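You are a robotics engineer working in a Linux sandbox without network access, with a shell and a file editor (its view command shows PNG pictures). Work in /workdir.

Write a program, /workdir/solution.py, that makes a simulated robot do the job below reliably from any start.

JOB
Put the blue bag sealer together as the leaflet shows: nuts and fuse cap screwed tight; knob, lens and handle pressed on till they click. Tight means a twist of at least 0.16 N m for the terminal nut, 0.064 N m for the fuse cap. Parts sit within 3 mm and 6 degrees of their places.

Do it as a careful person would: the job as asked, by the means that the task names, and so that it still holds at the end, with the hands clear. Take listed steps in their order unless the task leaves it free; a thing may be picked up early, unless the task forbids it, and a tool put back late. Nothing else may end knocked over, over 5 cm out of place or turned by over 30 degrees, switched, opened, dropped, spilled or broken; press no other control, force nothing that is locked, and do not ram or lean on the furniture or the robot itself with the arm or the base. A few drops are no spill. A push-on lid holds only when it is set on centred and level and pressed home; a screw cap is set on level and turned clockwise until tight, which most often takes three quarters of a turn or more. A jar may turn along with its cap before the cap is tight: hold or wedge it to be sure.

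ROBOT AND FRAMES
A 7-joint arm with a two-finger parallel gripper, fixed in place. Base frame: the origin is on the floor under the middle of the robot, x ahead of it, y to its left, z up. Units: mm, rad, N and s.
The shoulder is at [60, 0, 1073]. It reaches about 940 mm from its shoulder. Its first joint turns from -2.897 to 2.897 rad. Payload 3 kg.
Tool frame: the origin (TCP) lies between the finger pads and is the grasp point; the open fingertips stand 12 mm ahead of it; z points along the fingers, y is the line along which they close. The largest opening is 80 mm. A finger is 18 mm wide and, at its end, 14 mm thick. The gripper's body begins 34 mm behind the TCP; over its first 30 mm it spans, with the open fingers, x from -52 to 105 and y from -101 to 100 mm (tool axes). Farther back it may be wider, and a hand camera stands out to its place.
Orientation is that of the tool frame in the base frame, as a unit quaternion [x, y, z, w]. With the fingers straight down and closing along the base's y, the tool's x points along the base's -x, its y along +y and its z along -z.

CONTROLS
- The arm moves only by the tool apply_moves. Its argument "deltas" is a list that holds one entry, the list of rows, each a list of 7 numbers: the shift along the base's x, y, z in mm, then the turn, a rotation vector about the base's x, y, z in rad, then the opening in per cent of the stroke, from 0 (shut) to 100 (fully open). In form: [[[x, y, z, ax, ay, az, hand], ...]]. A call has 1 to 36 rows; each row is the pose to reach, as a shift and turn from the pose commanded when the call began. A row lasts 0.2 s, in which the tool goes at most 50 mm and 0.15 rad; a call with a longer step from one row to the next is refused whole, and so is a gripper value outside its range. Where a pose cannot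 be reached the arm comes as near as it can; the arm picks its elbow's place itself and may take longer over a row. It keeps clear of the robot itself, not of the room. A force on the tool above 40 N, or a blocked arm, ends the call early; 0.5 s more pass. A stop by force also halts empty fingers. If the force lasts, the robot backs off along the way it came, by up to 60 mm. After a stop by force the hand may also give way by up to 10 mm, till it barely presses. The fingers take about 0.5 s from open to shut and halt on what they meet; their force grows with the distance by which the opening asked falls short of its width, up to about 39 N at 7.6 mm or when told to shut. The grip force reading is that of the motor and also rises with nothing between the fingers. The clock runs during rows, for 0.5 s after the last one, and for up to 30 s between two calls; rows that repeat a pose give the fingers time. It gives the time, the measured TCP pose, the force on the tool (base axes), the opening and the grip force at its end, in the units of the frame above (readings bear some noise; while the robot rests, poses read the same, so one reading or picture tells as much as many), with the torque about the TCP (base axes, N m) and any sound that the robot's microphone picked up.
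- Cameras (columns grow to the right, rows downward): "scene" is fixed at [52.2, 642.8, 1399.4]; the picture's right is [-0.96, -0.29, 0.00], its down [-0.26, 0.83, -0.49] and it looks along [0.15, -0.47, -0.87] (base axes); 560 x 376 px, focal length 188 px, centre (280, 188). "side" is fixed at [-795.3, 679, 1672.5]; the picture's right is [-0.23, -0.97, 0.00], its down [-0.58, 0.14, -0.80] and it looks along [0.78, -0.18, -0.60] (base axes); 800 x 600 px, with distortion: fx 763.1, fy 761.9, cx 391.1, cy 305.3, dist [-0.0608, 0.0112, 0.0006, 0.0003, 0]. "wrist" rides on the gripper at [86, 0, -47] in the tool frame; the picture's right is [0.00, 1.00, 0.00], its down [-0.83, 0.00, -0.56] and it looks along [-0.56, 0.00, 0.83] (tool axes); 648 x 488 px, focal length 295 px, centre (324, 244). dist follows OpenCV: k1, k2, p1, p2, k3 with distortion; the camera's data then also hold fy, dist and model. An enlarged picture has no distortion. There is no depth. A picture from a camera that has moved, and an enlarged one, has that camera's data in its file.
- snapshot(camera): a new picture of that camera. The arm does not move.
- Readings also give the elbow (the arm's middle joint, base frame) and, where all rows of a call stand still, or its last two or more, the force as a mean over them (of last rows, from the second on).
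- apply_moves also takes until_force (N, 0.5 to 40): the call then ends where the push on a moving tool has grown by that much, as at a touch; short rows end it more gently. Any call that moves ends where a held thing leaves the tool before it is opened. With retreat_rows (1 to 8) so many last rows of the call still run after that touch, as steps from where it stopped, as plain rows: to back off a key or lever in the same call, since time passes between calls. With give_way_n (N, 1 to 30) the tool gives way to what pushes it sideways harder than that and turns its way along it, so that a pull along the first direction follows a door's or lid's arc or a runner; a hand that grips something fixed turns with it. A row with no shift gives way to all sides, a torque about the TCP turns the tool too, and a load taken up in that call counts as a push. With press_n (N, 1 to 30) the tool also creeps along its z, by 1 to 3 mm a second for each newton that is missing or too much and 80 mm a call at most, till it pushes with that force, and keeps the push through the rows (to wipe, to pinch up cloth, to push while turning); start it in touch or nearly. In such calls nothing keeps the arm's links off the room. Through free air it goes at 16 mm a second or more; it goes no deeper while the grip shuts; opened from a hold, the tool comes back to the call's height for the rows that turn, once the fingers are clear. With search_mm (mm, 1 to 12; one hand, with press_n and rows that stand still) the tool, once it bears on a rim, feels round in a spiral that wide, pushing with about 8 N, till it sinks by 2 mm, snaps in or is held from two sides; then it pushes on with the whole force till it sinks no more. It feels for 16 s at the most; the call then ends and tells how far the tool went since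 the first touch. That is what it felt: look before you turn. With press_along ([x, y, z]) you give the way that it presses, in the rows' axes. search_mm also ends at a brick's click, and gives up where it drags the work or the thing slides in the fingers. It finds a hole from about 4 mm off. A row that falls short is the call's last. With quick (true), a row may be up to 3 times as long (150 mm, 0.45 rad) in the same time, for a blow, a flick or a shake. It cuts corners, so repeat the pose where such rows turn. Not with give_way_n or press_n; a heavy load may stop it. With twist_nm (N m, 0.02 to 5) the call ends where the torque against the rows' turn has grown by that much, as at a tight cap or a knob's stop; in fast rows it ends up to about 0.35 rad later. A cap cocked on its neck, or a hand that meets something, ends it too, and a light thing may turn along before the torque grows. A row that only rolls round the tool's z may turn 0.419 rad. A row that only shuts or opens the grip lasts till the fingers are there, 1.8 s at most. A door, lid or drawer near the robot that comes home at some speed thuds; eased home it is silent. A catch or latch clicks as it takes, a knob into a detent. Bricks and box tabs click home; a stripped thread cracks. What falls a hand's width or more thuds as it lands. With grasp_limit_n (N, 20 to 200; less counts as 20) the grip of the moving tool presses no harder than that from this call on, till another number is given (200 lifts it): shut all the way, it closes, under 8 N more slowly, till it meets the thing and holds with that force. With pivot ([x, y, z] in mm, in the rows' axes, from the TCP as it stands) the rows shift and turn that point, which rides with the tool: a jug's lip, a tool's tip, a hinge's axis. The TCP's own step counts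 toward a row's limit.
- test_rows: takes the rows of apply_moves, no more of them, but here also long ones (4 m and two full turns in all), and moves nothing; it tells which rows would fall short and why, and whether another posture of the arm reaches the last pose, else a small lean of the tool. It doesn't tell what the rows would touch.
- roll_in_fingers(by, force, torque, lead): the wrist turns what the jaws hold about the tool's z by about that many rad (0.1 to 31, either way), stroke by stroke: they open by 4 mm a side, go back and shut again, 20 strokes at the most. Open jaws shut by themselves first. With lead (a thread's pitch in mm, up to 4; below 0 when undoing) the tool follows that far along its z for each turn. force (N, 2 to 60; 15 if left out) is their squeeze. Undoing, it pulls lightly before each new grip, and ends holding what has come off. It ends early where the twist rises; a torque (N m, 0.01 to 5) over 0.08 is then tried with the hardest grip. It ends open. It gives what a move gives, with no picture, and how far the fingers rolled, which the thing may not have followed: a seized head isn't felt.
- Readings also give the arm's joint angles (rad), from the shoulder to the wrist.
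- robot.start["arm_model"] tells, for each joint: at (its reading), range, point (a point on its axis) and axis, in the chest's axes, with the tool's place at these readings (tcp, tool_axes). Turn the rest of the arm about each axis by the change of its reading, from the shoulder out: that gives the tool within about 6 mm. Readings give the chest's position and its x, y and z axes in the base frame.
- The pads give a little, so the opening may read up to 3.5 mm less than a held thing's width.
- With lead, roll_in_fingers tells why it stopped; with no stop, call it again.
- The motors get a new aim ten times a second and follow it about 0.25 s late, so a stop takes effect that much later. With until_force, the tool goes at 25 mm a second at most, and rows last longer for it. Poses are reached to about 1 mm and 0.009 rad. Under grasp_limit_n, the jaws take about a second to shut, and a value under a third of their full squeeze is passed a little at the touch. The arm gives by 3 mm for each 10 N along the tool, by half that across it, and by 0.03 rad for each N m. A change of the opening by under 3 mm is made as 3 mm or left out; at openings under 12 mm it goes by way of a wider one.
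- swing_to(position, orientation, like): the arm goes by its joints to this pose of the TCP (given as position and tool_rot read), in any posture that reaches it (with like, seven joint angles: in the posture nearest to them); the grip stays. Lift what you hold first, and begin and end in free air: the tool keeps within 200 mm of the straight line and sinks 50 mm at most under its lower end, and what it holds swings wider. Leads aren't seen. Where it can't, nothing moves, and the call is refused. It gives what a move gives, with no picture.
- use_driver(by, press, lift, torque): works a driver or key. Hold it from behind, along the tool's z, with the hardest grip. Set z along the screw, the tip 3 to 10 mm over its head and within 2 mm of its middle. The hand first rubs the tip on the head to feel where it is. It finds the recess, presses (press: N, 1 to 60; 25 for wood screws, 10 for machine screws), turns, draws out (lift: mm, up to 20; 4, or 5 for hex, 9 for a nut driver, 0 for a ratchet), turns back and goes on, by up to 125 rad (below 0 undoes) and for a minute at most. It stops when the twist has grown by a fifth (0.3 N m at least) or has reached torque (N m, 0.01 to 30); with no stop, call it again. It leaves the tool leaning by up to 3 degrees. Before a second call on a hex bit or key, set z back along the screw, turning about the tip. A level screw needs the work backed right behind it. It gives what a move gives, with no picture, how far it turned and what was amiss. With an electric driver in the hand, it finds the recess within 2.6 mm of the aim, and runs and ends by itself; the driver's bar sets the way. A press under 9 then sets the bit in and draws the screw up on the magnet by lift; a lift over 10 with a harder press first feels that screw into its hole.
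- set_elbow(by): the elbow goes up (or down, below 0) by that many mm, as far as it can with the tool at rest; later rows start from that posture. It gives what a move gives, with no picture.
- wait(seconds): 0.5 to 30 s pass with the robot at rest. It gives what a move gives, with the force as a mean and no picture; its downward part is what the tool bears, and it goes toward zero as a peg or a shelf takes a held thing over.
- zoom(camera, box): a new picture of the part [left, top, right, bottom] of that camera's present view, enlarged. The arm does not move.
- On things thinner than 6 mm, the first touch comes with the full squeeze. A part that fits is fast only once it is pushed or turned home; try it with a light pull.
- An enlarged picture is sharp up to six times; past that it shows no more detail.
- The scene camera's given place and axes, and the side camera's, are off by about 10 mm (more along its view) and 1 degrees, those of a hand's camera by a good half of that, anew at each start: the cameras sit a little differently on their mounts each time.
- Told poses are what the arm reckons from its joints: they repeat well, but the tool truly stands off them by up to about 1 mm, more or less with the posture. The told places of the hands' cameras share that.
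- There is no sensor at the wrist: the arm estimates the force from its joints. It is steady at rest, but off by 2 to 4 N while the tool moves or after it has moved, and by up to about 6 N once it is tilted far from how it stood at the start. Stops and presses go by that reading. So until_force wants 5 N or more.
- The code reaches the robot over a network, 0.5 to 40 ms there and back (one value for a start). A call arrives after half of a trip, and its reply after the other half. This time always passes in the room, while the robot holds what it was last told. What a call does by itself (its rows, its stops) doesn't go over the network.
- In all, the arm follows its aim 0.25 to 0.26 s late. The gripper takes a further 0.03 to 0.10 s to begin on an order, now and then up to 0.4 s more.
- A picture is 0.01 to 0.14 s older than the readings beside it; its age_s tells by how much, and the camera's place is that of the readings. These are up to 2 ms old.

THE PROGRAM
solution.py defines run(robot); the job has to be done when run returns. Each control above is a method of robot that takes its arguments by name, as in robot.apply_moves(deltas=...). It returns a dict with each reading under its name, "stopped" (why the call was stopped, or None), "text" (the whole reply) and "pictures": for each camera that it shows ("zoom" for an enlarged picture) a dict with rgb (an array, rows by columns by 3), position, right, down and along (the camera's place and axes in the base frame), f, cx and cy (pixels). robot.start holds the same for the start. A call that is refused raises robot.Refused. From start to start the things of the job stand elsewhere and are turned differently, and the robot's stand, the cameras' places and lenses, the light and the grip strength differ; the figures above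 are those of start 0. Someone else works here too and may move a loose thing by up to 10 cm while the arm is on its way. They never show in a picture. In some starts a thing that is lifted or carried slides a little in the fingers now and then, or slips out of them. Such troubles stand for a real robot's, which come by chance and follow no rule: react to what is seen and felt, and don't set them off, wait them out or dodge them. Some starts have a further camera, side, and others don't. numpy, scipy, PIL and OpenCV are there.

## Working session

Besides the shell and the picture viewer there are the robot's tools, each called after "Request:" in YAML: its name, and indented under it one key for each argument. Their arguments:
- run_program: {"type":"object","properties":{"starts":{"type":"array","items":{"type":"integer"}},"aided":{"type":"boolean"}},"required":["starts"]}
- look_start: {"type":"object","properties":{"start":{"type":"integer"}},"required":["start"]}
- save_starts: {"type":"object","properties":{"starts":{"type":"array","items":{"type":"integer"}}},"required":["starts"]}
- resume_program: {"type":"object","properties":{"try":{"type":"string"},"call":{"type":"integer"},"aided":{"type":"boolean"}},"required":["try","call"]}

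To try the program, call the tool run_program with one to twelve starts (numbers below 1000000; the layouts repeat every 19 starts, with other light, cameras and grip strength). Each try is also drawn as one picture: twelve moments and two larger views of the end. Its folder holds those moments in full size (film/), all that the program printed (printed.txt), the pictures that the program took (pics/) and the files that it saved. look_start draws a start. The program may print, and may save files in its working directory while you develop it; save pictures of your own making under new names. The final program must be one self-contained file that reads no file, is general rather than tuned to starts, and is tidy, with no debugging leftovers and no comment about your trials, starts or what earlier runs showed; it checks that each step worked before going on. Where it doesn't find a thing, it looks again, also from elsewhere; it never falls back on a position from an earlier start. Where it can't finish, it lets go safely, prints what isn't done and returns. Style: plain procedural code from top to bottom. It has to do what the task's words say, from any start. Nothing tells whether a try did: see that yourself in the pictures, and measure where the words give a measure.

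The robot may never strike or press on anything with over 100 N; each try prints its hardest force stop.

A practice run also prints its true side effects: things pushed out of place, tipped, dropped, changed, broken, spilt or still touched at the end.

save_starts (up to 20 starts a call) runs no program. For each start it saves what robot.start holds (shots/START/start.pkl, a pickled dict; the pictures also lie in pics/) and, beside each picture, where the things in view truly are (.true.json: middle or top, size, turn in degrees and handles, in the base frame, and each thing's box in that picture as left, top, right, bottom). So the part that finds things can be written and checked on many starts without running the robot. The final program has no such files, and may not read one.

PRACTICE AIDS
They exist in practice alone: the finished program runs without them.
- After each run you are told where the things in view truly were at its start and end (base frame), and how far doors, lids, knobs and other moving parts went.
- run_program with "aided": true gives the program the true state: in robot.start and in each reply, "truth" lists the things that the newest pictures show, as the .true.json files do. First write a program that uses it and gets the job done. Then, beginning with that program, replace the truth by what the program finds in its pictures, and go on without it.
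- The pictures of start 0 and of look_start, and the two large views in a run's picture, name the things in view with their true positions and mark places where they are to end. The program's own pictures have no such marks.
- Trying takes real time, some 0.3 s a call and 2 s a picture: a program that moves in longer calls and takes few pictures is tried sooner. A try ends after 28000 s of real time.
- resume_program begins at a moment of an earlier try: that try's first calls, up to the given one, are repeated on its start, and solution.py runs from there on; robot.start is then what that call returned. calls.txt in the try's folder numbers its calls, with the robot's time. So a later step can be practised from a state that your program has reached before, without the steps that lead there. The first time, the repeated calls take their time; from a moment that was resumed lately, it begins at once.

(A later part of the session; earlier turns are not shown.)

```bash
cd /workdir && ls runs/045_start158/ | head -30; cat runs/045_start158/dev.txt | cut -c1-220 | head -150; cat dev/common.py
```

```text
calls.txt
dev.txt
film
film.png
log.pkl
overview.pkl
pics
printed.txt
solution.py
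state_0.pkl
state_1.pkl
state_2.pkl
state_3.pkl
state_d1.pkl
state_d3.pkl
  spotted [('tray', (310, -31, 0, 0.13)), ('rack', (-378, -41, 0, 0.06)), ('stand', (379, -92, 4, 0.13)), ('bar', (-374, -125, 12, 0.05)), ('element', (-376, -83, 12, 0.05)), ('nut', (293, -163, 0, 0.0)), ('nut', (389, -
== state 0 after call 22 t 45.4 real 247
## insulating bar
   choice [30. -0. 14.] direct cost 5 lean/roll -0.00 0.00 pitch -0.00 head -3.09 swing 0.0 gap 1.6 low 14.0 0.7s
   look#24 True 0.99 0.99 0.99 [-0.  -0.4  0. ] [ 0  0 -1] at [-374.  -125.2   12.3] [ 0  1 54]
   choice [30.  0. 14.] direct cost 5 lean/roll -0.00 0.00 pitch -0.00 head -3.09 swing 0.0 gap 1.6 low 14.0 0.9s
   look#26 True 0.94 0.94 0.73 [0.1 0.2 0. ] [0 0 0] at [-373.9 -125.1   12.3] [ 0  1 54]
  grip True w 21.1 force 36.3 at [-344.2 -123.    26.8 heading -3.09 wrist 0.10
   held#31 True 0.83 0.84 [-0.9 -0.   0. ] [0 7 3] w 21.1
   transport True [-344.1 -122.9   55.8] 2.1s
  !! DROP insulating bar at [-72.6 -33.7 142.2] call 34
== state d1 after call 34 t 90.9 real 269
  !! LOOK_FOR insulating bar
   case#41 True 0.61 0.61 [0.1 0.2 0.2] [0 0 0]
   hunt [39, 41, 43] [-103.2  -34.2    0. ] 70 -> 0.88 [-132.2  -39.4   66.4] [-288  -91 3113] slant 0.19 56.7s
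   case#47 True 0.62 0.62 [-0.4  0.  -0.4] [0 0 0]
   hunt [45, 47, 49] [-133.   -39.6   70.4] 30 -> 0.89 [-131.7  -39.3   66.3] [-282  -79 3114] slant 0.19 42.7s
  found [-131.7  -39.3   66.3] [-282  -79 3114]
   TRUE insulating bar [-133.1  -39.2   69.9] yaw -1 tilt 10 [44. 96.]
   choice [-40.   0.  14.] direct cost 3 lean/roll -0.00 0.00 pitch 0.18 head 3.13 swing 0.0 gap 8.3 low 72.2 0.8s
   look#51 True 0.97 0.97 0.97 [ 0.1 -0.1  0. ] [-8  0 -1] at [-131.8  -39.1   66.3] [-282  -92 3114]
   choice [-40.   0.  14.] direct cost 3 lean/roll -0.00 0.00 pitch 0.18 head 3.13 swing 0.0 gap 8.3 low 71.9 1.0s
   look#53 True 0.88 0.88 0.95 [-0.5  0.2  0.2] [10  1  0] at [-131.4  -39.4   66.6] [-284  -77 3113]
  grip True w 21.2 force 35.8 at [-94.3 -40.8  87.1 heading 3.12 wrist 0.44
   held#58 True 0.80 0.79 [-1.3  0.1  0. ] [-1  9  1] w 21.2
   transport True [ 76.7  11.6 124.3] 3.3s
   held#62 True 0.88 0.88 [-0.  0. -0.] [-1  0  0] w 21.2
   case#62 True 0.70 0.69 [ 0.8 -0.3  0.1] [0 0 0]
   held#64 True 0.92 0.92 [ 0. -0.  0.] [-1  0  0] w 21.2
   case#64 True 0.67 0.67 [ 0.1 -0.  -0.1] [0 0 1]
   held#66 True 0.92 0.92 [0.  0.  0.1] [-1  3 -1] w 21.2
  set_on True [-0.4  0.2  0.6]
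   case#71 True 0.73 0.73 [-0.5 -0.1  0.1] [ 0  0 -1]
   seat#71 0.9 0.73 0.73 0.97 0.96 [ 0.3 -0.4 -0.1] [ 3 -5  0]
  INSPECT bar True 0.73 0.73 0.97 0.96 [ 0.3 -0.4 -0.1] [ 3 -5  0]
   TRUE insulating bar [35.  11.9 63.7] yaw 0 tilt 0 [60. 68.]
== state 1 after call 71 t 166.5 real 420
## heating element
   choice [30.   0.   8.3] direct cost 2 lean/roll -0.00 -0.00 pitch 0.00 head -3.09 swing 0.0 gap 5.7 low 8.6 0.5s
   look#73 True 0.77 0.77 0.78 [ 0.1 -0.1 -0. ] [0 0 1] at [-376.2  -82.9   12.7] [-1  0 54]
   choice [30.   0.   8.3] direct cost 2 lean/roll -0.00 -0.00 pitch 0.00 head -3.09 swing 0.0 gap 5.7 low 8.6 0.7s
   look#75 True 0.76 0.76 0.75 [-0.1  0.1 -0.2] [0 0 0] at [-376.3  -82.8   12.5] [-1  0 54]
  grip True w 4.8 force 36.2 at [-346.2  -81.3   20.5 heading -3.09 wrist 0.14
   held#80 True 0.76 0.75 [-0.6  0.  -0.2] [ 0 -4  0] w 4.8
   transport True [ 66.2  11.7 115.7] 5.9s
   held#86 True 0.88 0.86 [0.1 0.  0.5] [0 1 1] w 4.8
   case#86 True 0.76 0.76 [0.6 0.1 0.2] [0 0 0]
   held#88 True 0.86 0.74 [-0.1  0.  -0.3] [ 0  0 -1] w 4.8
   case#88 True 0.78 0.78 [-0.1  0.1 -0.1] [0 0 0]
   held#90 True 0.88 0.72 [-0.  -0.  -0.2] [0 0 0] w 4.8
   case#90 True 0.77 0.77 [-0.2 -0.  -0. ] [0 0 0]
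   held#92 True 0.89 0.73 [ 0.  -0.  -0.1] [ 0 -2  0] w 4.8
   case#92 True 0.79 0.79 [ 0.1 -0.   0. ] [0 0 0]
   held#94 True 0.87 0.70 [-0.1  0.   0. ] [0 4 0] w 4.8
   case#94 True 0.77 0.77 [ 0.2 -0.   0.1] [0 0 0]
   held#96 True 0.79 0.80 [-0.   0.1  0.5] [ 0  5 -2] w 4.8
  set_on True [-0.4 -0.3  5.2]
   case#101 True 0.73 0.73 [-0.7 -0.  -0.2] [0 0 0]
   seat#101 1.0 0.73 0.73 0.89 0.88 [ 0.3 -0.7 -0. ] [ 2  1 -1]
  INSPECT element True 0.73 0.73 0.89 0.88 [ 0.3 -0.7 -0. ] [ 2  1 -1]
   TRUE heating element [35.  11.8 68.7] yaw 0 tilt 0 [68. 69.]
== state 2 after call 101 t 211.5 real 468
## terminal nut by the hinge
   choice [ 0.8 -2.9 15.5] direct cost 3 lean/roll -0.00 0.00 pitch -0.00 head 1.83 swing 0.0 gap 3.2 low 3.9 1.8s
   look#103 True 0.80 0.80 0.80 [-0.  -0.4 -0. ] [0 0 0] at [ 292.5 -162.9    0.5] [-1  0  0]
   choice [ 0.8 -2.9 15.5] direct cost 3 lean/roll -0.00 0.00 pitch -0.00 head 1.83 swing 0.0 gap 3.5 low 3.9 0.9s
   look#105 True 0.76 0.76 0.77 [-0.1 -0.1 -0.1] [0 0 0] at [ 292.4 -163.     0.4] [-1  0  0]
  grip True w 21.8 force 36.7 at [ 292.9 -165.7   15.2 heading 1.84 wrist -0.12
   held#110 True 0.86 0.83 [-0.1  0.   0.1] [ 0 -2  0] w 21.8
   transport True [ 292.9 -165.9   39. ] 1.5s
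  !! DROP terminal nut by the hinge at [ 18.9 -36.2  99.7] call 113
== state d3 after call 113 t 233.2 real 482
  !! LOOK_FOR terminal nut by the hinge
   case#120 True 0.73 0.73 [0.2 0.  0.5] [0 0 0]
   hunt [118, 120, 122] [ 18.7 -33.5   0. ] 70 -> 0.60 [ -4.9 -90.9  12.4] [-1413 -1063 -1412] slant 1.57 12.4s
   hunt [124, 126, 128] [ -3.1 -84.6  12.4] 14 -> 0.52 [ -3.7 -74.4   9.3] [ 1011 -1323  1010] slant 1.57 16.4s
  found [ -3.7 -74.4   9.3] [ 1011 -1323  1010]
   TRUE terminal nut [388.2 -37.8   9.1] yaw 138 tilt 0 [ 4. 17.]
   TRUE terminal nut [ -6.1 -83.3  10.4] yaw 162 tilt 90 [-3. 25.]
   choice [7.6 0.  9.4] !! REGRASP cost 131 lean/roll 1.04 0.00 pitch -0.53 head 1.30 swing 0.0 gap -10.9 low 1.8 1.0s
   look#130 False 0.32 0.34 0.34 [ 0. -0.  0.] [0 0 0] at [ -3.7 -74.4   9.3] [ 1011 -1323  1010]
  grip False w 80.1 force 0.1 at [ -6.6 -83.7 152.1 heading 1.31 wrist -1.25
  !! LOOK_FOR terminal nut by the hinge
   case#134 True 0.66 0.66 [-0.2 -0.1 -0.1] [ 0  0 -1]
   hunt [132, 134, 136] [ -3.7 -74.4   0. ] 70 -> 0.38 [ -8.2 -93.3  41.5] [-1170 -1233 -1169] slant 1.57 9.4s
   hunt [138, 140, 142] [ -8.5 -86.8  41.5] 14 -> 0.63 [ -4.4 -89.7  10. ] [-1358  -944 -1537] slant 1.45 9.8s
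  found [ -4.4 -89.7  10. ] [-1358  -944 -1537]
   TRUE terminal nut [388.4 -37.4   9.1] yaw 138 tilt 0 [ 4. 17.]
   TRUE terminal nut [ -5.8 -83.2  10.5] yaw 162 tilt 90 [-3. 25.]
   choice [6.9 0.  7.3] !! REGRASP cost 146 lean/roll 1.75 0.00 pitch 0.30 head -1.93 swing 0.0 gap -10.1 low 3.5 1.2s
   look#145 True 0.53 0.47 0.54 [ 0.  -2.6 -1.2] [  41 -109    3] at [ -7.2 -89.8   9.9] [-1425 -1035 -1445]
   choice [7.  0.  5.6] !! REGRASP cost 149 lean/roll 1.56 0.00 pitch 0.00 head -1.88 swing 0.0 gap -13.2 low 4.9 0.4s
   look#147 False 0.59 0.59 0.85 [0. 0. 0.] [0 0 0] at [ -7.2 -89.8   9.9] [-1425 -1035 -1445]
  grip False w 80.1 force 0.0 at [ -5.4 -84.7  81.9 heading -1.89 wrist 1.84
  !! LOOK_FOR terminal nut by the hinge
   case#151 True 0.68 0.68 [ 0.1  0.1 -0.2] [ 0  0 -1]
   hunt [149, 151, 153] [ -7.2 -89.8   0. ] 70 -> 0.47 [ -4.9 -89.6  10.6] [-1354  -953 -1525] slant 1.45 8.6s
   hunt [155, 157, 159] [ -2.7 -83.6  11.4] 14 -> 0.48 [ -4.8 -89.8  10.4] [-1377  -956 -1526] slant 1.47 7.1s
  found [ -4.8 -89.8  10.4] [-1377  -956 -1526]
   TRUE terminal nut [388.4 -37.1   9.3] yaw 138 tilt 0 [ 4. 17.]
   TRUE terminal nut [ -5.8 -83.3  10.7] yaw 162 tilt 90 [-3. 25.]
   choice [8.6 2.3 9.5] !! REGRASP cost 145 lean/roll 1.46 0.00 pitch -0.00 head -1.90 swing 0.0 gap -11.0 low 0.4 0.7s
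   look#162 True 0.54 0.53 0.56 [ 0.  -2.6 -0.8] [ 25 -71   2] at [ -7.6 -89.7  10.4] [-1422 -1014 -1468]
   choice [8.7 0.  6.1] !! REGRASP cost 150 lean/roll 1.84 0.00 pitch 0.30 head -1.90 swing 0.0 gap -9.0 low 5.0 0.7s
   look#164 False 0.61 0.60 0.79 [0. 0. 0.] [0 0 0] at [ -7.6 -89.7  10.4] [-1422 -1014 -1468]
  grip False w 80.1 force 0.1 at [ -6.6 -84.5  81.7 heading -1.89 wrist 1.83
  !! LOOK_FOR terminal nut by the hinge
   case#168 True 0.65 0.65 [-0.3  0.3  0.4] [0 0 0]
   hunt [166, 168, 170] [ -7.6 -89.7   0. ] 70 -> 0.35 [ -0.8 -76.   11.6] [ 1007 -1325  1007] slant 1.57 6.5s
   hunt [172, 174, 176] [ -2.5 -82.2  11.6] 14 -> 0.40 [ -3.3 -75.   10.2] [ 1014 -1322  1013] slant 1.57 5.0s
   hunt [166, 168, 170] [ -7.6 -89.7   0. ] 170 -> 0.35 [-83.7  -0.4  77.4] [-2163  -125 -2164] slant 1.57 7.5s
   hunt [178, 180, 182] [-77.2   0.3  77.4] 14 -> 0.36 [-54.9  10.7  82. ] [ 1307 -1301  1147] slant 1.70 6.8s
   hunt [166, 168, 170] [ -7.6 -89.7   0. ] 170 -> 0.35 [-83.7  -0.4  77.4] [-2163  -125 -2164] slant 1.57 9.2s
   hunt [184, 186, 188] [-77.2   0.3  77.4] 14 -> 0.37 [-66.9  16.1  88.9] [ 1378 -1090  1376] slant 1.57 6.6s
   case#196 True 0.67 0.67 [-0.  -0.1 -0.4] [0 0 0]
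  spotted [('tray', (310, -30, 0, 0.13)), ('rack', (-378, -41, 0, 0.06)), ('stand', (379, -92, 4, 0.12)), ('nut', (389, -37, 2, -0.0)), ('nut', None), ('cover', (-379, -39, 12, 0.06)), ('rail', (-381, 5, 12, 0.05)), ('ra
  found [389.2 -37.4   2.2] [0 0 0]
   TRUE terminal nut [388.7 -37.5   9.4] yaw 138 tilt 0 [ 4. 17.]
   TRUE terminal nut [ -5.5 -83.5  10.8] yaw 162 tilt 90 [-3. 25.]
   choice [ 0.   0.  15.5] direct cost 2 lean/roll -0.00 0.00 pitch 0.00 head 2.88 swing 0.0 gap 2.6 low 5.9 0.3s
   look#206 True 0.80 0.79 0.79 [-0.6 -0.7 -0. ] [0 0 0] at [388.5 -38.2   2.2] [0 0 0]
   choice [ 0.  -0.  15.5] direct cost 2 lean/roll -0.00 0.00 pitch 0.00 head 2.88 swing 0.0 gap 2.6 low 5.9 0.3s
   look#208 True 0.81 0.81 0.80 [ 0.3 -0.1  0.9] [0 0 0] at [388.8 -38.3   3.1] [0 0 0]
  grip True w 21.9 force 36.3 at [389.2 -38.6  18.3 heading 2.88 wrist 0.99
   held#213 True 0.90 0.90 [ 0.9 -0.   0.2] [ 0 -3  0] w 21.9
   transport True [-74.9  10.5 111.9] 5.3s
   held#219 True 0.87 0.86 [-0. -0. -0.] [ 0 -1  0] w 21.8
   case#219 True 0.67 0.67 [-0.1 -0.1 -0.1] [0 0 2]
   held#221 True 0.85 0.85 [0. 0. 0.] [ 0 -2  0] w 21.8
   case#221 True 0.63 0.63 [-0.1 -0.1  0.1] [ 0  0 -1]
  #222 apply {'until_force': 8.0} [-75.1  10.7  89.8] F [-2.1, 0.9, 0.6] w 21.6 | stopped in row 5: touch
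  #223 apply {'until_force': 8.0} [-75.1  10.8  89.7] F [-2.4, -0.2, 0.1] w 21.4 | stopped in row 3: touch
   held#224 True 0.86 0.87 [-0.1 -0.   0.2] [ 0 -4  0] w 21.4
  set_on True [-0.1 -0.1  5.9]
  #225 roll_ {'by': 15.707963267948966, 'force': 20, 'torque': 0.19, 'lead': 1.0} [-75.1  11.5  87.5] F [-0.9, 0.0, -1.9] w 34.7 | fingers rolled: 15.708 strokes: 7
   case#227 True 0.63 0.63 [-0.  -0.8 -0.4] [0 0 4]
   seat#227 4.0 0.63 0.63 0.87 0.85 [ 0.1 -0.2  3.9] [4 5 0]
  #229 roll_ {'by': 15.707963267948966, 'force': 20, 'torque': 0.19, 'lead': 1.0} [-75.2  12.4  85.8] F [-1.0, 0.2, 0.3] w 35.2 | fingers rolled: 15.708 strokes: 7
   case#231 True 0.64 0.64 [-0.   0.1  0.3] [0 0 0]
   seat#231 1.5 0.64 0.64 0.83 0.83 [-0.  -0.1  1.4] [4 4 0]
  #233 roll_ {'by': 15.707963267948966, 'force': 20, 'torque': 0.19, 'lead': 1.0} [-75.2  12.2  85.3] F [-2.1, -1.2, -1.2] w 35.5 | fingers rolled: 6.737 strokes: 5 stopped: the twist at the wrist rose to the torque aske
   case#235 True 0.66 0.66 [-0.1  0.1 -0. ] [0 0 1]
   seat#235 0.7 0.66 0.66 0.83 0.83 [ 0.1 -0.3  0.5] [5 1 0]
  #247 roll_ {'by': 3.0, 'force': 20, 'torque': 0.19, 'lead': 1.0} [-75.6  11.5  85.4] F [-1.8, 0.3, -0.2] w 35.5 | fingers rolled: 0.314 strokes: 2 stopped: the twist at the wrist rose to the torque asked for
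   case#249 True 0.65 0.65 [-0.  -0.7 -0.3] [0 0 3]
   seat#249 0.6 0.65 0.65 0.79 0.79 [ 0.1 -0.2  0.5] [ 4 -1  0]
   case#265 True 0.64 0.64 [-0.3  0.3  0.1] [0 0 0]
   seat#265 0.8 0.64 0.64 0.76 0.71 [-0.   0.5 -0.6] [-1 -1  0]
  INSPECT nut True 0.64 0.64 0.76 0.71 [-0.   0.5 -0.6] [-1 -1  0]
   TRUE terminal nut [-75.1  12.8  76. ] yaw 34 tilt 0 [69. 82.]


# ======== DEV ========
import pickle,time,os,sys,traceback,re
np.set_printoptions(suppress=True,linewidth=200,precision=1)
NAME={'blue sealer case':'case','insulating bar':'bar','heating element':'element','clamp rail':'rail','strip cover':'cover','ceramic fuse':'fuse','blue pressure arm':'arm','hinge pin':'pin','terminal nut':'nut','fuse cap':'cap','timer knob':'knob','lamp lens':'lens','arm handle':'handle','knob tray':'tray'}
DEV=dict(n=0,views=[],fits=[],job=None,truth=None,log=open('dev.txt','w'),base=0,t0=time.time())
def say(*a,**k): print(*a,file=DEV['log'],flush=True,**k)
class Spy:
    def __init__(s,r): s.r=r; s.start=r.start; s.Refused=r.Refused
    def __getattr__(s,k):
        f=getattr(s.r,k)
        def g(**a):
            o=f(**a); DEV['n']+=1
            if DEV['n']>DEV.get('calls',1400) or time.time()-DEV['t0']>DEV.get('limit',2400): raise RuntimeError('dev guard')
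            if o.get('truth') is not None: DEV['truth']=o['truth']
            if k not in('snapshot','zoom'):
                opt={x:y for x,y in a.items() if x!='deltas'}
                txt=[l for l in o['text'].split('\n') if not l.split(':')[0].strip() in('t','position','tool_rot','wrist_force','ft_torque','width','finger_force','joint angles','elbow','mean force','chest position','chest axes',"joints allow a turn about the tool's z of",'truth','','stops so far')]
                if k!='apply_moves' or o['stopped'] or txt or DEV.get('all'):
                    j=DEV['job']; p=apply(inverse(j['case']),o['position']) if j and j.get('case') is not None and 'position' in o else ''
                    t=' '.join(txt).replace("the force on the tool changed by as much as was asked; the commanded pose now lies on the row's line, as far along as the tool got",'touch')
                    say('  #%d'%DEV['n'],k[:5],opt,p,'F',o.get('wrist_force'),'w',o.get('width'),'|',t[:420])
            return o
        return g
_take=take_view
def take_view(job):
    v=_take(job); v['n']=DEV['n']; DEV['last']=v
    w={k:x for k,x in v.items() if k not in('tones','colours','free','rgb')}; w['rgb']=cv2.imencode('.jpg',v['rgb'],[1,95,cv2.IMWRITE_JPEG_SAMPLING_FACTOR,cv2.IMWRITE_JPEG_SAMPLING_FACTOR_444])[1].tobytes(); w['truth']=DEV['truth']; DEV['views'].append(w)
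    return v
_fit=fit
def fit(shape,start,views,*a,**k):
    T,q=_fit(shape,start,views,*a,**k)
    nm=[n for n in SHAPES if SHAPES[n] is shape]
    DEV['fits'].append((nm[0] if nm else '?',T,q,[v['n'] for v in views],[([n for n in SHAPES if SHAPES[n] is s][0],P) for s,P in k.get('screens',())],sys._getframe(3 if sys._getframe(1).f_code.co_name=='<listcomp>' else 1).f_code.co_name))
    return T,q
def rel(T,ref):
    if T is None or ref is None: return 'None'
    D=inverse(ref)@T; return '%s %s'%(D[:3,3],(turn_of(D)*1000).round(0).astype(int))
def shares(k): return ' '.join('%.2f'%f[2] for f in DEV['fits'][k:])
def truth(job,*names):
    tr=DEV['truth']
    if tr is None: return
    for t in tr:
        if NAME.get(t['name']) in names:
            say('   TRUE',t['name'],apply(inverse(job['case']),t['centre']),'yaw',round(t['yaw']-np.degrees(yaw_of(job['case']))),'tilt',t['tilt'],np.array(t['foot_top_z'])-702)
def save_state(job,tag):
    if not os.path.exists('overview.pkl'): pickle.dump([{k:x for k,x in v.items() if k not in('tones','colours','free')} for v in job['overview']],open('overview.pkl','wb'))
    pickle.dump({k:v for k,v in job.items() if k not in('robot','reading','overview')},open('state_%s.pkl'%tag,'wb')); say('== state',tag,'after call',DEV['n'],'t',job['reading']['t'],'real',int(time.time()-DEV['t0']))
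def dump():
    pickle.dump(dict(views=DEV['views'],fits=DEV['fits'],job={k:v for k,v in DEV['job'].items() if k not in('robot','reading','overview')}),open('log.pkl','wb'))
def resume(robot,path,call=0):
    robot=Spy(robot); job=pickle.load(open('/workdir/runs/'+path,'rb')); job.update(robot=robot,reading=robot.start); DEV['job']=job; DEV['n']=call
    for t in job['things']: t.setdefault('set_downs',0); t.setdefault('jammed',False)
    job['overview']=pickle.load(open('/workdir/runs/'+path.split('/')[0]+'/overview.pkl','rb'))
    for v in job['overview']: v.update(tones=tones_of(v['rgb']),colours=colours_of(v['rgb']))
    set_mount(job['overview'],job['mount']); return job
def wrapf(name,before=None,after=None):
    f=globals()[name]
    def g(job,*a,**k):
        c=before(job,*a) if before else None
        k0=len(DEV['fits']); r=f(job,*a,**k)
        if after: after(job,r,c,k0,*a)
        return r
    globals()[name]=g
wrapf('see_held',lambda j,*a:j['held'].copy(),lambda j,r,c,k,p,v:say('   held#%d'%v['n'],r,shares(k),rel(j['held'],c),'w',j['reading']['width']))
wrapf('see_case',lambda j,*a:j['case'].copy(),lambda j,r,c,k,v,*a:say('   case#%d'%v['n'],r,shares(k),rel(j['case'],c)))
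wrapf('look_closely',lambda j,p,v:p['pose'].copy(),lambda j,r,c,k,p,v:say('   look#%d'%v[-1]['n'],r,shares(k),rel(p['pose'],c),'at',rel(p['pose'],j['case'])))
wrapf('grip_part',None,lambda j,r,c,k,p:say('  grip',r,'w',j['reading']['width'],'force',j['reading']['finger_force'],'at',rel(tool_pose(j),j['case']).split(']')[0],'heading %.2f'%wrap(heading_of(tool_pose(j))-yaw_of(j['case'])),'wrist %.2f'%wrist_angle(tool_pose(j))))
wrapf('inspect',None,lambda j,r,c,k,p:(say('  INSPECT',p['name'],r,shares(k),rel(p['pose'],j['case']@p['seat'])),truth(j,p['name'])))
wrapf('see_at_seat',None,lambda j,r,c,k,p:say('   seat#%d'%DEV['n'],None if r is None else round(r,1),shares(k),rel(p['pose'],j['case']@p['seat'])))
def grip_text(j,p,r):
    h=p['pose']@r['hand']; o=min(80,r['width']+ROOM)
    return '%s %s cost %.0f lean/roll %.2f %.2f pitch %.2f head %.2f swing %.1f gap %.1f low %.1f'%(r['hand'][:3,3],'direct' if r['direct'] else '!! REGRASP',r['cost'],np.arctan2(r['held'][0,2],-r['held'][2,2]),(r['widest']-r['width']-.6)*2/r['width'],np.arcsin(h[2,0]),wrap(heading_of(h)-yaw_of(j['case'])),r['swing'],clearance(h,o,obstacles(j,p),r['width']-4),lowest_point(h,o)-j['case'][2,3])
wrapf('choose_grip',lambda j,p:time.time(),lambda j,r,c,k,p:say('   choice',grip_text(j,p,r) if r else '!! NONE','%.1fs'%(time.time()-c)))
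wrapf('hunt_round',lambda j,*a:time.time(),lambda j,r,c,k,p,v,s,rad:say('   hunt',[x['n'] for x in v],s,int(rad),'-> %.2f'%r[1],rel(r[0],j['case']),'slant %.2f'%slant_of(p['name'],r[0][2,:3]),'%.1fs'%(time.time()-c)))
wrapf('set_down',None,lambda j,r,c,k,p:say('  !! SET_DOWN at',apply(inverse(j['case']),tool_pose(j)[:3,3]),'hand z',tool_pose(j)[2,:3].round(2).tolist(),'slant %.2f'%slant_of(p['name'],(tool_pose(j)@j['held'])[2,:3]),'low %.1f'%(apply(tool_pose(j)@j['held'],BODIES[p['name']])[:,2].min()-j['case'][2,3])))
wrapf('transport',lambda j,p,t:time.time(),lambda j,r,c,k,p,t:say('   transport',r,apply(inverse(j['case']),tool_pose(j)[:3,3]),'%.1fs'%(time.time()-c)))
wrapf('set_on',None,lambda j,r,c,k,p:say('  set_on',r,off_seat(j,p,tool_pose(j)@j['held'])))
wrapf('look_for',lambda j,p:say('  !! LOOK_FOR',p['label']),lambda j,r,c,k,p:(say('  found',rel(p['pose'],j['case'])),truth(j,p['name'])))
wrapf('look_for_case',lambda j,*a:say('  !! LOOK_FOR_CASE'))
wrapf('spot_loose_things',None,lambda j,r,c,k,v:say('  spotted',[(t['name'],None if t['pose'] is None else (*apply(inverse(j['case']),t['pose'][:3,3]).round().astype(int).tolist(),round(float(wrap(yaw_of(t['pose'])-yaw_of(j['case']))),2))) for t in j['things'] if not t['done']]))
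wrapf('fit_part',lambda j,p:(save_state(j,str([q is p for q in j['parts']].index(True))),say('##',p['label'])))
_new=new_job
def new_job(robot):
    DEV['job']=_new(Spy(robot)); return DEV['job']
_run=run
def run(robot):
    try: _run(robot)
    except Exception: say(traceback.format_exc()); raise
    finally: dump()
wrapf('see_arm',None,lambda j,r,c,k,v,s:say('   arm#%d'%v['n'],shares(k),rel(named(j,'arm')['pose'],j['case']@named(j,'arm')['seat'])))
wrapf('settle_rail',lambda j,p:say('  !! SETTLE_RAIL'))
wrapf('shove',lambda j,p:p['pose'].copy(),lambda j,r,c,k,p:say('  !! SHOVE',r,apply(inverse(j['case']),c[:3,3]),apply(inverse(j['case']),p['pose'][:3,3])))
wrapf('tray_stays',None,lambda j,r,c,k,p:say('   !! tray#%d'%DEV['n'],r,shares(k),rel(named(j,'tray')['pose'],j['case']),[(t['name'],t['foot_top_z'],apply(inverse(j['case']),t['centre']).round().tolist()) for t in DEV['truth'] or [] if t['name'] in('knob tray','timer knob','hinge pin')]))
wrapf('turn_over',None,lambda j,r,c,k,p:say('  !! TURN_OVER at',apply(inverse(j['case']),tool_pose(j)[:3,3]),'hand z',tool_pose(j)[2,:3].round(2).tolist(),'w',j['reading']['width'],j['reading']['stopped']))
```

```bash
cd /workdir && sed -n 150,330p runs/045_start158/dev.txt | cut -c1-200 | grep -v "held#\|case#" ; cat runs/045_start158/printed.txt | tail -20
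```

```text
   TRUE terminal nut [-75.1  12.8  76. ] yaw 34 tilt 0 [69. 82.]
   TRUE terminal nut [ -5.7 -82.3  11.1] yaw 162 tilt 90 [-3. 25.]
== state 3 after call 265 t 722.6 real 808
## terminal nut at the free end
  !! LOOK_FOR terminal nut at the free end
  spotted [('tray', (310, -32, 0, 0.12)), ('rack', (-378, -37, 0, 0.05)), ('stand', (378, -94, 5, 0.13)), ('nut', None), ('cover', (-378, -35, 12, 0.05)), ('rail', (-383, 49, 12, 0.05)), ('rail', (-38
   hunt [269, 267, 271] [-480 -130    0] 170 -> 0.35 [-402.7  -18.3   33.2] [ 1255 -1179  1255] slant 1.57 33.0s
   hunt [267, 271, 269] [-240 -130    0] 170 -> 0.33 [-314.7  -30.1   46.4] [-1160 -1240 -1159] slant 1.57 49.4s
   hunt [273, 275, 277] [   0 -130    0] 170 -> 0.50 [ -7.7 -88.6  10.7] [-1457 -1028 -1457] slant 1.57 37.6s
   hunt [279, 281, 275] [ 240 -130    0] 170 -> 0.31 [141.2   4.   63.8] [0 0 0] slant 0.00 33.7s
   hunt [281, 279, 275] [ 480 -130    0] 170 -> 0.11 [380.6 -96.7  41. ] [  262 -1555   264] slant 1.57 32.4s
   hunt [269, 267, 271] [-480   80    0] 170 -> 0.29 [-426.6  -19.8   35.3] [ 1238 -1190  1238] slant 1.57 20.4s
   hunt [271, 267, 269] [-240   80    0] 170 -> 0.34 [-92.7  -0.7  82.1] [0 0 0] slant 0.00 19.7s
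   hunt [277, 273, 275] [ 0 80  0] 170 -> 0.50 [ -7.7 -88.6  10.7] [-1457 -1027 -1457] slant 1.57 22.7s
   hunt [279, 277, 275] [240  80   0] 170 -> 0.34 [141.   24.2  91.8] [ 1161 -1239  1161] slant 1.57 34.4s
   hunt [281, 279, 275] [480  80   0] 170 -> 0.01 [496.9 -39.3   8.6] [ 1461 -1023  1460] slant 1.57 22.0s
   hunt [283, 285, 287] [ -5.5 -82.5  10.7] 14 -> 0.64 [ -7.7 -87.9   9.8] [-1351  -969 -1507] slant 1.46 14.5s
  found [ -7.7 -87.9   9.8] [-1351  -969 -1507]
   TRUE terminal nut [-75.5  12.7  75.4] yaw 34 tilt 0 [69. 82.]
   TRUE terminal nut [ -6.  -82.4  10.5] yaw 162 tilt 90 [-3. 25.]
   choice [6.9 0.  7.2] !! REGRASP cost 147 lean/roll 1.76 0.00 pitch 0.30 head -1.90 swing 0.0 gap -10.4 low 3.2 1.6s
   look#290 True 0.63 0.63 0.62 [-0.   0.4 -1. ] [ 28 -87   2] at [ -7.5 -88.9   9.7] [-1408 -1039 -1438]
   choice [7.1 0.  5.7] !! REGRASP cost 148 lean/roll 1.55 0.00 pitch 0.00 head -1.87 swing 0.0 gap -12.9 low 4.8 1.1s
   look#292 False 0.65 0.66 0.80 [0. 0. 0.] [0 0 0] at [ -7.5 -88.9   9.7] [-1408 -1039 -1438]
  grip False w 80.1 force 0.0 at [ -6.5 -84.   81.7 heading -1.86 wrist 1.87
  !! LOOK_FOR terminal nut at the free end
   hunt [294, 296, 298] [ -7.5 -88.9   0. ] 70 -> 0.49 [ -4.5 -74.2  12.5] [ 1046 -1305  1045] slant 1.57 17.9s
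   hunt [300, 302, 304] [ -5.9 -80.5  12.5] 14 -> 0.56 [ -3.1 -73.5  10.1] [  996 -1331   996] slant 1.57 21.7s
  found [ -3.1 -73.5  10.1] [  996 -1331   996]
   TRUE terminal nut [-75.3  12.9  75.5] yaw 34 tilt 0 [69. 82.]
   TRUE terminal nut [ -5.9 -82.2  10.6] yaw 162 tilt 90 [-3. 25.]
   choice [ 6.  0. 12.] !! REGRASP cost 129 lean/roll 1.04 0.00 pitch -0.53 head 1.28 swing 0.0 gap -10.9 low 1.1 1.6s
   look#306 False 0.34 0.35 0.35 [0. 0. 0.] [0 0 0] at [ -3.1 -73.5  10.1] [  996 -1331   996]
  grip False w 80.1 force 0.0 at [ -5.9 -84.6 150.4 heading 1.28 wrist -1.26
  !! LOOK_FOR terminal nut at the free end
   hunt [308, 310, 312] [ -3.1 -73.5   0. ] 70 -> 0.51 [ -4.9 -88.8  11.9] [-1381  -970 -1511] slant 1.48 27.5s
   hunt [314, 316, 318] [ -2.7 -82.8  12.5] 14 -> 0.49 [ -4.8 -88.9  10.6] [-1380  -953 -1531] slant 1.47 21.5s
  found [ -4.8 -88.9  10.6] [-1380  -953 -1531]
   TRUE terminal nut [-75.4  12.9  75.5] yaw 34 tilt 0 [69. 82.]
   TRUE terminal nut [ -5.9 -82.2  10.6] yaw 162 tilt 90 [-3. 25.]
   choice [8.6 2.3 9.5] !! REGRASP cost 145 lean/roll 1.46 0.00 pitch -0.00 head -1.91 swing 0.0 gap -10.9 low 0.6 1.9s
   look#321 True 0.69 0.69 0.68 [ 0.  -2.3 -0.4] [ 60 -86   4] at [ -7.  -88.4  10.5] [-1414 -1039 -1439]
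   choice [8.6 0.  6. ] !! REGRASP cost 150 lean/roll 1.85 0.00 pitch 0.30 head -1.87 swing 0.0 gap -8.9 low 5.0 2.2s
   look#323 False 0.69 0.68 0.75 [-0. -0.  0.] [0 0 0] at [ -7.  -88.4  10.5] [-1414 -1039 -1439]
  grip False w 80.1 force 0.0 at [ -4.9 -82.9  82.  heading -1.88 wrist 1.86
  !! LOOK_FOR terminal nut at the free end
   hunt [325, 327, 329] [ -7.  -88.4   0. ] 70 -> 0.49 [  0.8 -77.   14. ] [  832 -1406   832] slant 1.57 27.8s
   hunt [331, 333, 335] [ -2.3 -82.7  14. ] 14 -> 0.42 [ -3.1 -73.7  11.1] [  987 -1336   986] slant 1.57 24.7s
   hunt [325, 327, 329] [ -7.  -88.4   0. ] 170 -> 0.38 [-71.6   2.3  77.1] [0 0 0] slant 0.00 40.1s
   hunt [337, 339, 341] [-71.6   2.3  83.6] 14 -> 0.37 [-69.7  11.6  92.3] [  976 -1341   976] slant 1.57 25.2s
   hunt [325, 327, 329] [ -7.  -88.4   0. ] 170 -> 0.26 [-71.6   2.3  77.1] [0 0 0] slant 0.00 41.4s
   hunt [343, 345, 347] [-71.6   2.3  83.6] 14 -> 0.31 [-81.8  12.1  82.5] [1264 -134 2660] slant 0.89 30.2s
  spotted [('tray', (310, -32, 0, 0.12)), ('rack', (-378, -37, 0, 0.05)), ('stand', (378, -94, 4, 0.13)), ('nut', None), ('cover', (-378, -35, 12, 0.05)), ('rail', (-380, 9, 12, 0.05)), ('rail', (-382
   hunt [351, 349, 353] [-480 -130    0] 170 -> 0.38 [-402.3  -17.8   33.5] [ 1259 -1176  1259] slant 1.57 40.7s
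   hunt [349, 353, 351] [-240 -130    0] 170 -> 0.30 [-344.1  -14.8   52.6] [ 1253 -1180  1252] slant 1.57 49.1s
   hunt [355, 357, 359] [   0 -130    0] 170 -> 0.33 [-69.7  -6.4  81. ] [0 0 0] slant 0.00 43.5s
   hunt [361, 363, 357] [ 240 -130    0] 170 -> 0.39 [141.7   4.7  63.6] [0 0 0] slant 0.00 43.1s
   hunt [363, 361, 357] [ 480 -130    0] 170 -> 0.14 [376.8 -94.4  26.9] [ 1262 -1174  1261] slant 1.57 27.2s
   hunt [351, 349, 353] [-480   80    0] 170 -> 0.30 [-472.2  -35.9   17.3] [-2199   -33 -2216] slant 1.56 22.8s
   hunt [353, 349, 355] [-240   80    0] 170 -> 0.27 [-93.5  -0.8  83. ] [0 0 0] slant 0.00 34.4s
   hunt [359, 355, 357] [ 0 80  0] 170 -> 0.35 [-96.5  91.3  11.3] [ 1060 -1298  1059] slant 1.57 32.5s
   hunt [361, 359, 357] [240  80   0] 170 -> 0.30 [182.5  64.8  21.7] [1996 -412 1996] slant 1.57 35.4s
   hunt [363, 361, 357] [480  80   0] 170 -> 0.01 [506.6 -19.3   9.4] [-1758  -732 -1758] slant 1.57 28.4s
   hunt [365, 367, 369] [141.7   4.7  70.1] 14 -> 0.41 [147.   14.4  84.4] [  963 -1347   963] slant 1.57 23.1s
   hunt [371, 373, 375] [-401.8  -24.3   33.5] 14 -> 0.27 [-402.8  -37.1   11.2] [ 1261 -1204  1230] slant 1.60 27.6s
  #376 apply {} [-311.2   20.6  193. ] F [-2.0, 1.2, 0.1] w 80.1 | out of reach, approached as far as the arm can: row 7 (row 7: the arm is stretched; short by 9.0 mm and 0.052 rad)
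   hunt [377, 379, 381] [-97.8  84.9  11.3] 14 -> 0.00 [-103.2   75.8    3.1] [0 0 0] slant 0.00 30.7s
  spotted [('tray', (310, -31, 0, 0.12)), ('rack', (-378, -37, 0, 0.05)), ('stand', (379, -93, 4, 0.12)), ('nut', None), ('cover', (-378, -35, 12, 0.05)), ('rail', (-382, 49, 12, 0.05)), ('rail', (-38
   hunt [385, 383, 387] [-480 -130    0] 170 -> 0.57 [-460.5  -55.3   17.1] [ -909  -933 -1343] slant 1.19 23.2s
   hunt [383, 387, 385] [-240 -130    0] 170 -> 0.29 [-295.9  -49.6   26.7] [-1154 -1243 -1154] slant 1.57 40.1s
   hunt [389, 391, 393] [   0 -130    0] 170 -> 0.30 [-77.1  -2.8  79.8] [0 0 0] slant 0.00 38.6s
   hunt [395, 397, 391] [ 240 -130    0] 170 -> 0.32 [160.    3.7  80.2] [ -224 -1559  -221] slant 1.57 42.3s
   hunt [397, 395, 391] [ 480 -130    0] 170 -> 0.11 [376.8 -90.4  30.9] [  912 -1371   912] slant 1.57 39.1s
   hunt [385, 383, 387] [-480   80    0] 170 -> 0.57 [-459.7  -56.1   18.9] [ -904  -928 -1345] slant 1.18 29.1s
   hunt [387, 383, 385] [-240   80    0] 170 -> 0.29 [-295.9  -49.6   26.8] [-1155 -1242 -1155] slant 1.57 42.9s
   hunt [393, 389, 387] [ 0 80  0] 170 -> 0.52 [157.    6.5  75.1] [   29 -1570    31] slant 1.57 39.9s
   hunt [395, 393, 391] [240  80   0] 170 -> 0.42 [130.2  12.6  78. ] [ 1228 -1197  1228] slant 1.57 40.7s
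   hunt [397, 395, 391] [480  80   0] 170 -> 0.01 [504.8 -21.7   4.2] [0 0 0] slant 0.00 23.5s
   hunt [399, 401, 403] [-460.7  -49.3   19.5] 14 -> 0.42 [-461.5  -38.5    9.6] [0 0 0] slant 0.00 21.5s
  found [-461.5  -38.5    9.6] [0 0 0]
   TRUE terminal nut [-75.   12.5  75.8] yaw 34 tilt 0 [69. 82.]
   TRUE terminal nut [ -5.5 -82.5  10.9] yaw 162 tilt 90 [-3. 25.]
   choice [ 1.1 -0.3 15.4] direct cost 85 lean/roll -0.16 0.00 pitch -0.16 head 2.88 swing 0.0 gap -6.7 low 11.4 22.2s
   look#405 False 0.13 0.21 0.21 [-0.  0. -0.] [0 0 0] at [-461.5  -38.5    9.6] [0 0 0]
  grip False w 80.1 force 0.1 at [-460.2  -39.3  160.1 heading 2.88 wrist -0.25
  !! LOOK_FOR terminal nut at the free end
  #410 apply {} [-511.4  -95.7  228.9] F [-3.6, -0.7, 0.2] w 80.1 | out of reach, approached as far as the arm can: row 8 (row 8: the arm is stretched; short by 6.0 mm and 0.052 rad)
   hunt [407, 409, 411] [-461.5  -38.5    0. ] 70 -> 0.19 [-473.   -45.2   26.9] [-2064  -306 -2065] slant 1.57 21.7s
   hunt [407, 409, 411] [-461.5  -38.5    0. ] 170 -> 0.25 [-293.9  -30.1   17.8] [ 1191 -1221  1190] slant 1.57 25.0s
Traceback (most recent call last):
  File "solution.py", line 2275, in run
    try: fit_part(job,part)
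         ~~~~~~~~^^^^^^^^^^
  File "solution.py", line 2232, in g
    k0=len(DEV['fits']); r=f(job,*a,**k)
                           ~^^^^^^^^^^^^
  File "solution.py", line 2093, in fit_part
    look_for(job, part)
    ~~~~~~~~^^^^^^^^^^^
  File "solution.py", line 2232, in g
    k0=len(DEV['fits']); r=f(job,*a,**k)
                           ~^^^^^^^^^^^^
  File "solution.py", line 1336, in look_for
    if confirm(job, part, *hunt_round(job, part, views, spot, radius)):
       ~~~~~~~^^^^^^^^^^^^^^^^^^^^^^^^^^^^^^^^^^^^^^^^^^^^^^^^^^^^^^^^
  File "solution.py", line 1320, in confirm
    views = look_round(job, spot, 190 + 0.5 * face_size(part["name"]))
  File "solution.py", line 1309, in look_round
    views = [look_at(job, *spot, turn, pitch, distance) for turn, pitch in ((1.1, 0.3), (0.2, 0.1), (-0.8, 0.35))]
             ~~~~~~~^^^^^^^^^^^^^^^^^^^^^^^^^^^^^^^^^^^
  File "solution.py", line 1207, in look_at
    travel(job, clear_height(job, T, STROKE, obstacles(job, None)))
    ~~~~~~^^^^^^^^^^^^^^^^^^^^^^^^^^^^^^^^^^^^^^^^^^^^^^^^^^^^^^^^^
  File "solution.py", line 1035, in travel
    return move(job, *[stop for stop, T in zip(stops, (here, target)) if stop[2, 3] > T[2, 3] + 1], target)
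  File "solution.py", line 1007, in move
    return follow(job, poses, **options)
  File "solution.py", line 994, in follow
    if command(job, "apply_moves", deltas=[rows], **options)["stopped"]:
       ~~~~~~~^^^^^^^^^^^^^^^^^^^^^^^^^^^^^^^^^^^^^^^^^^^^^^
  File "solution.py", line 977, in command
    job["reading"] = getattr(job["robot"], control)(**arguments)
                     ~~~~~~~~~~~~~~~~~~~~~~~~~~~~~~^^^^^^^^^^^^^
  File "solution.py", line 2185, in g
    if DEV['n']>DEV.get('calls',1400) or time.time()-DEV['t0']>DEV.get('limit',2400): raise RuntimeError('dev guard')
                                                                                      ^^^^^^^^^^^^^^^^^^^^^^^^^^^^^^^
RuntimeError: dev guard
```

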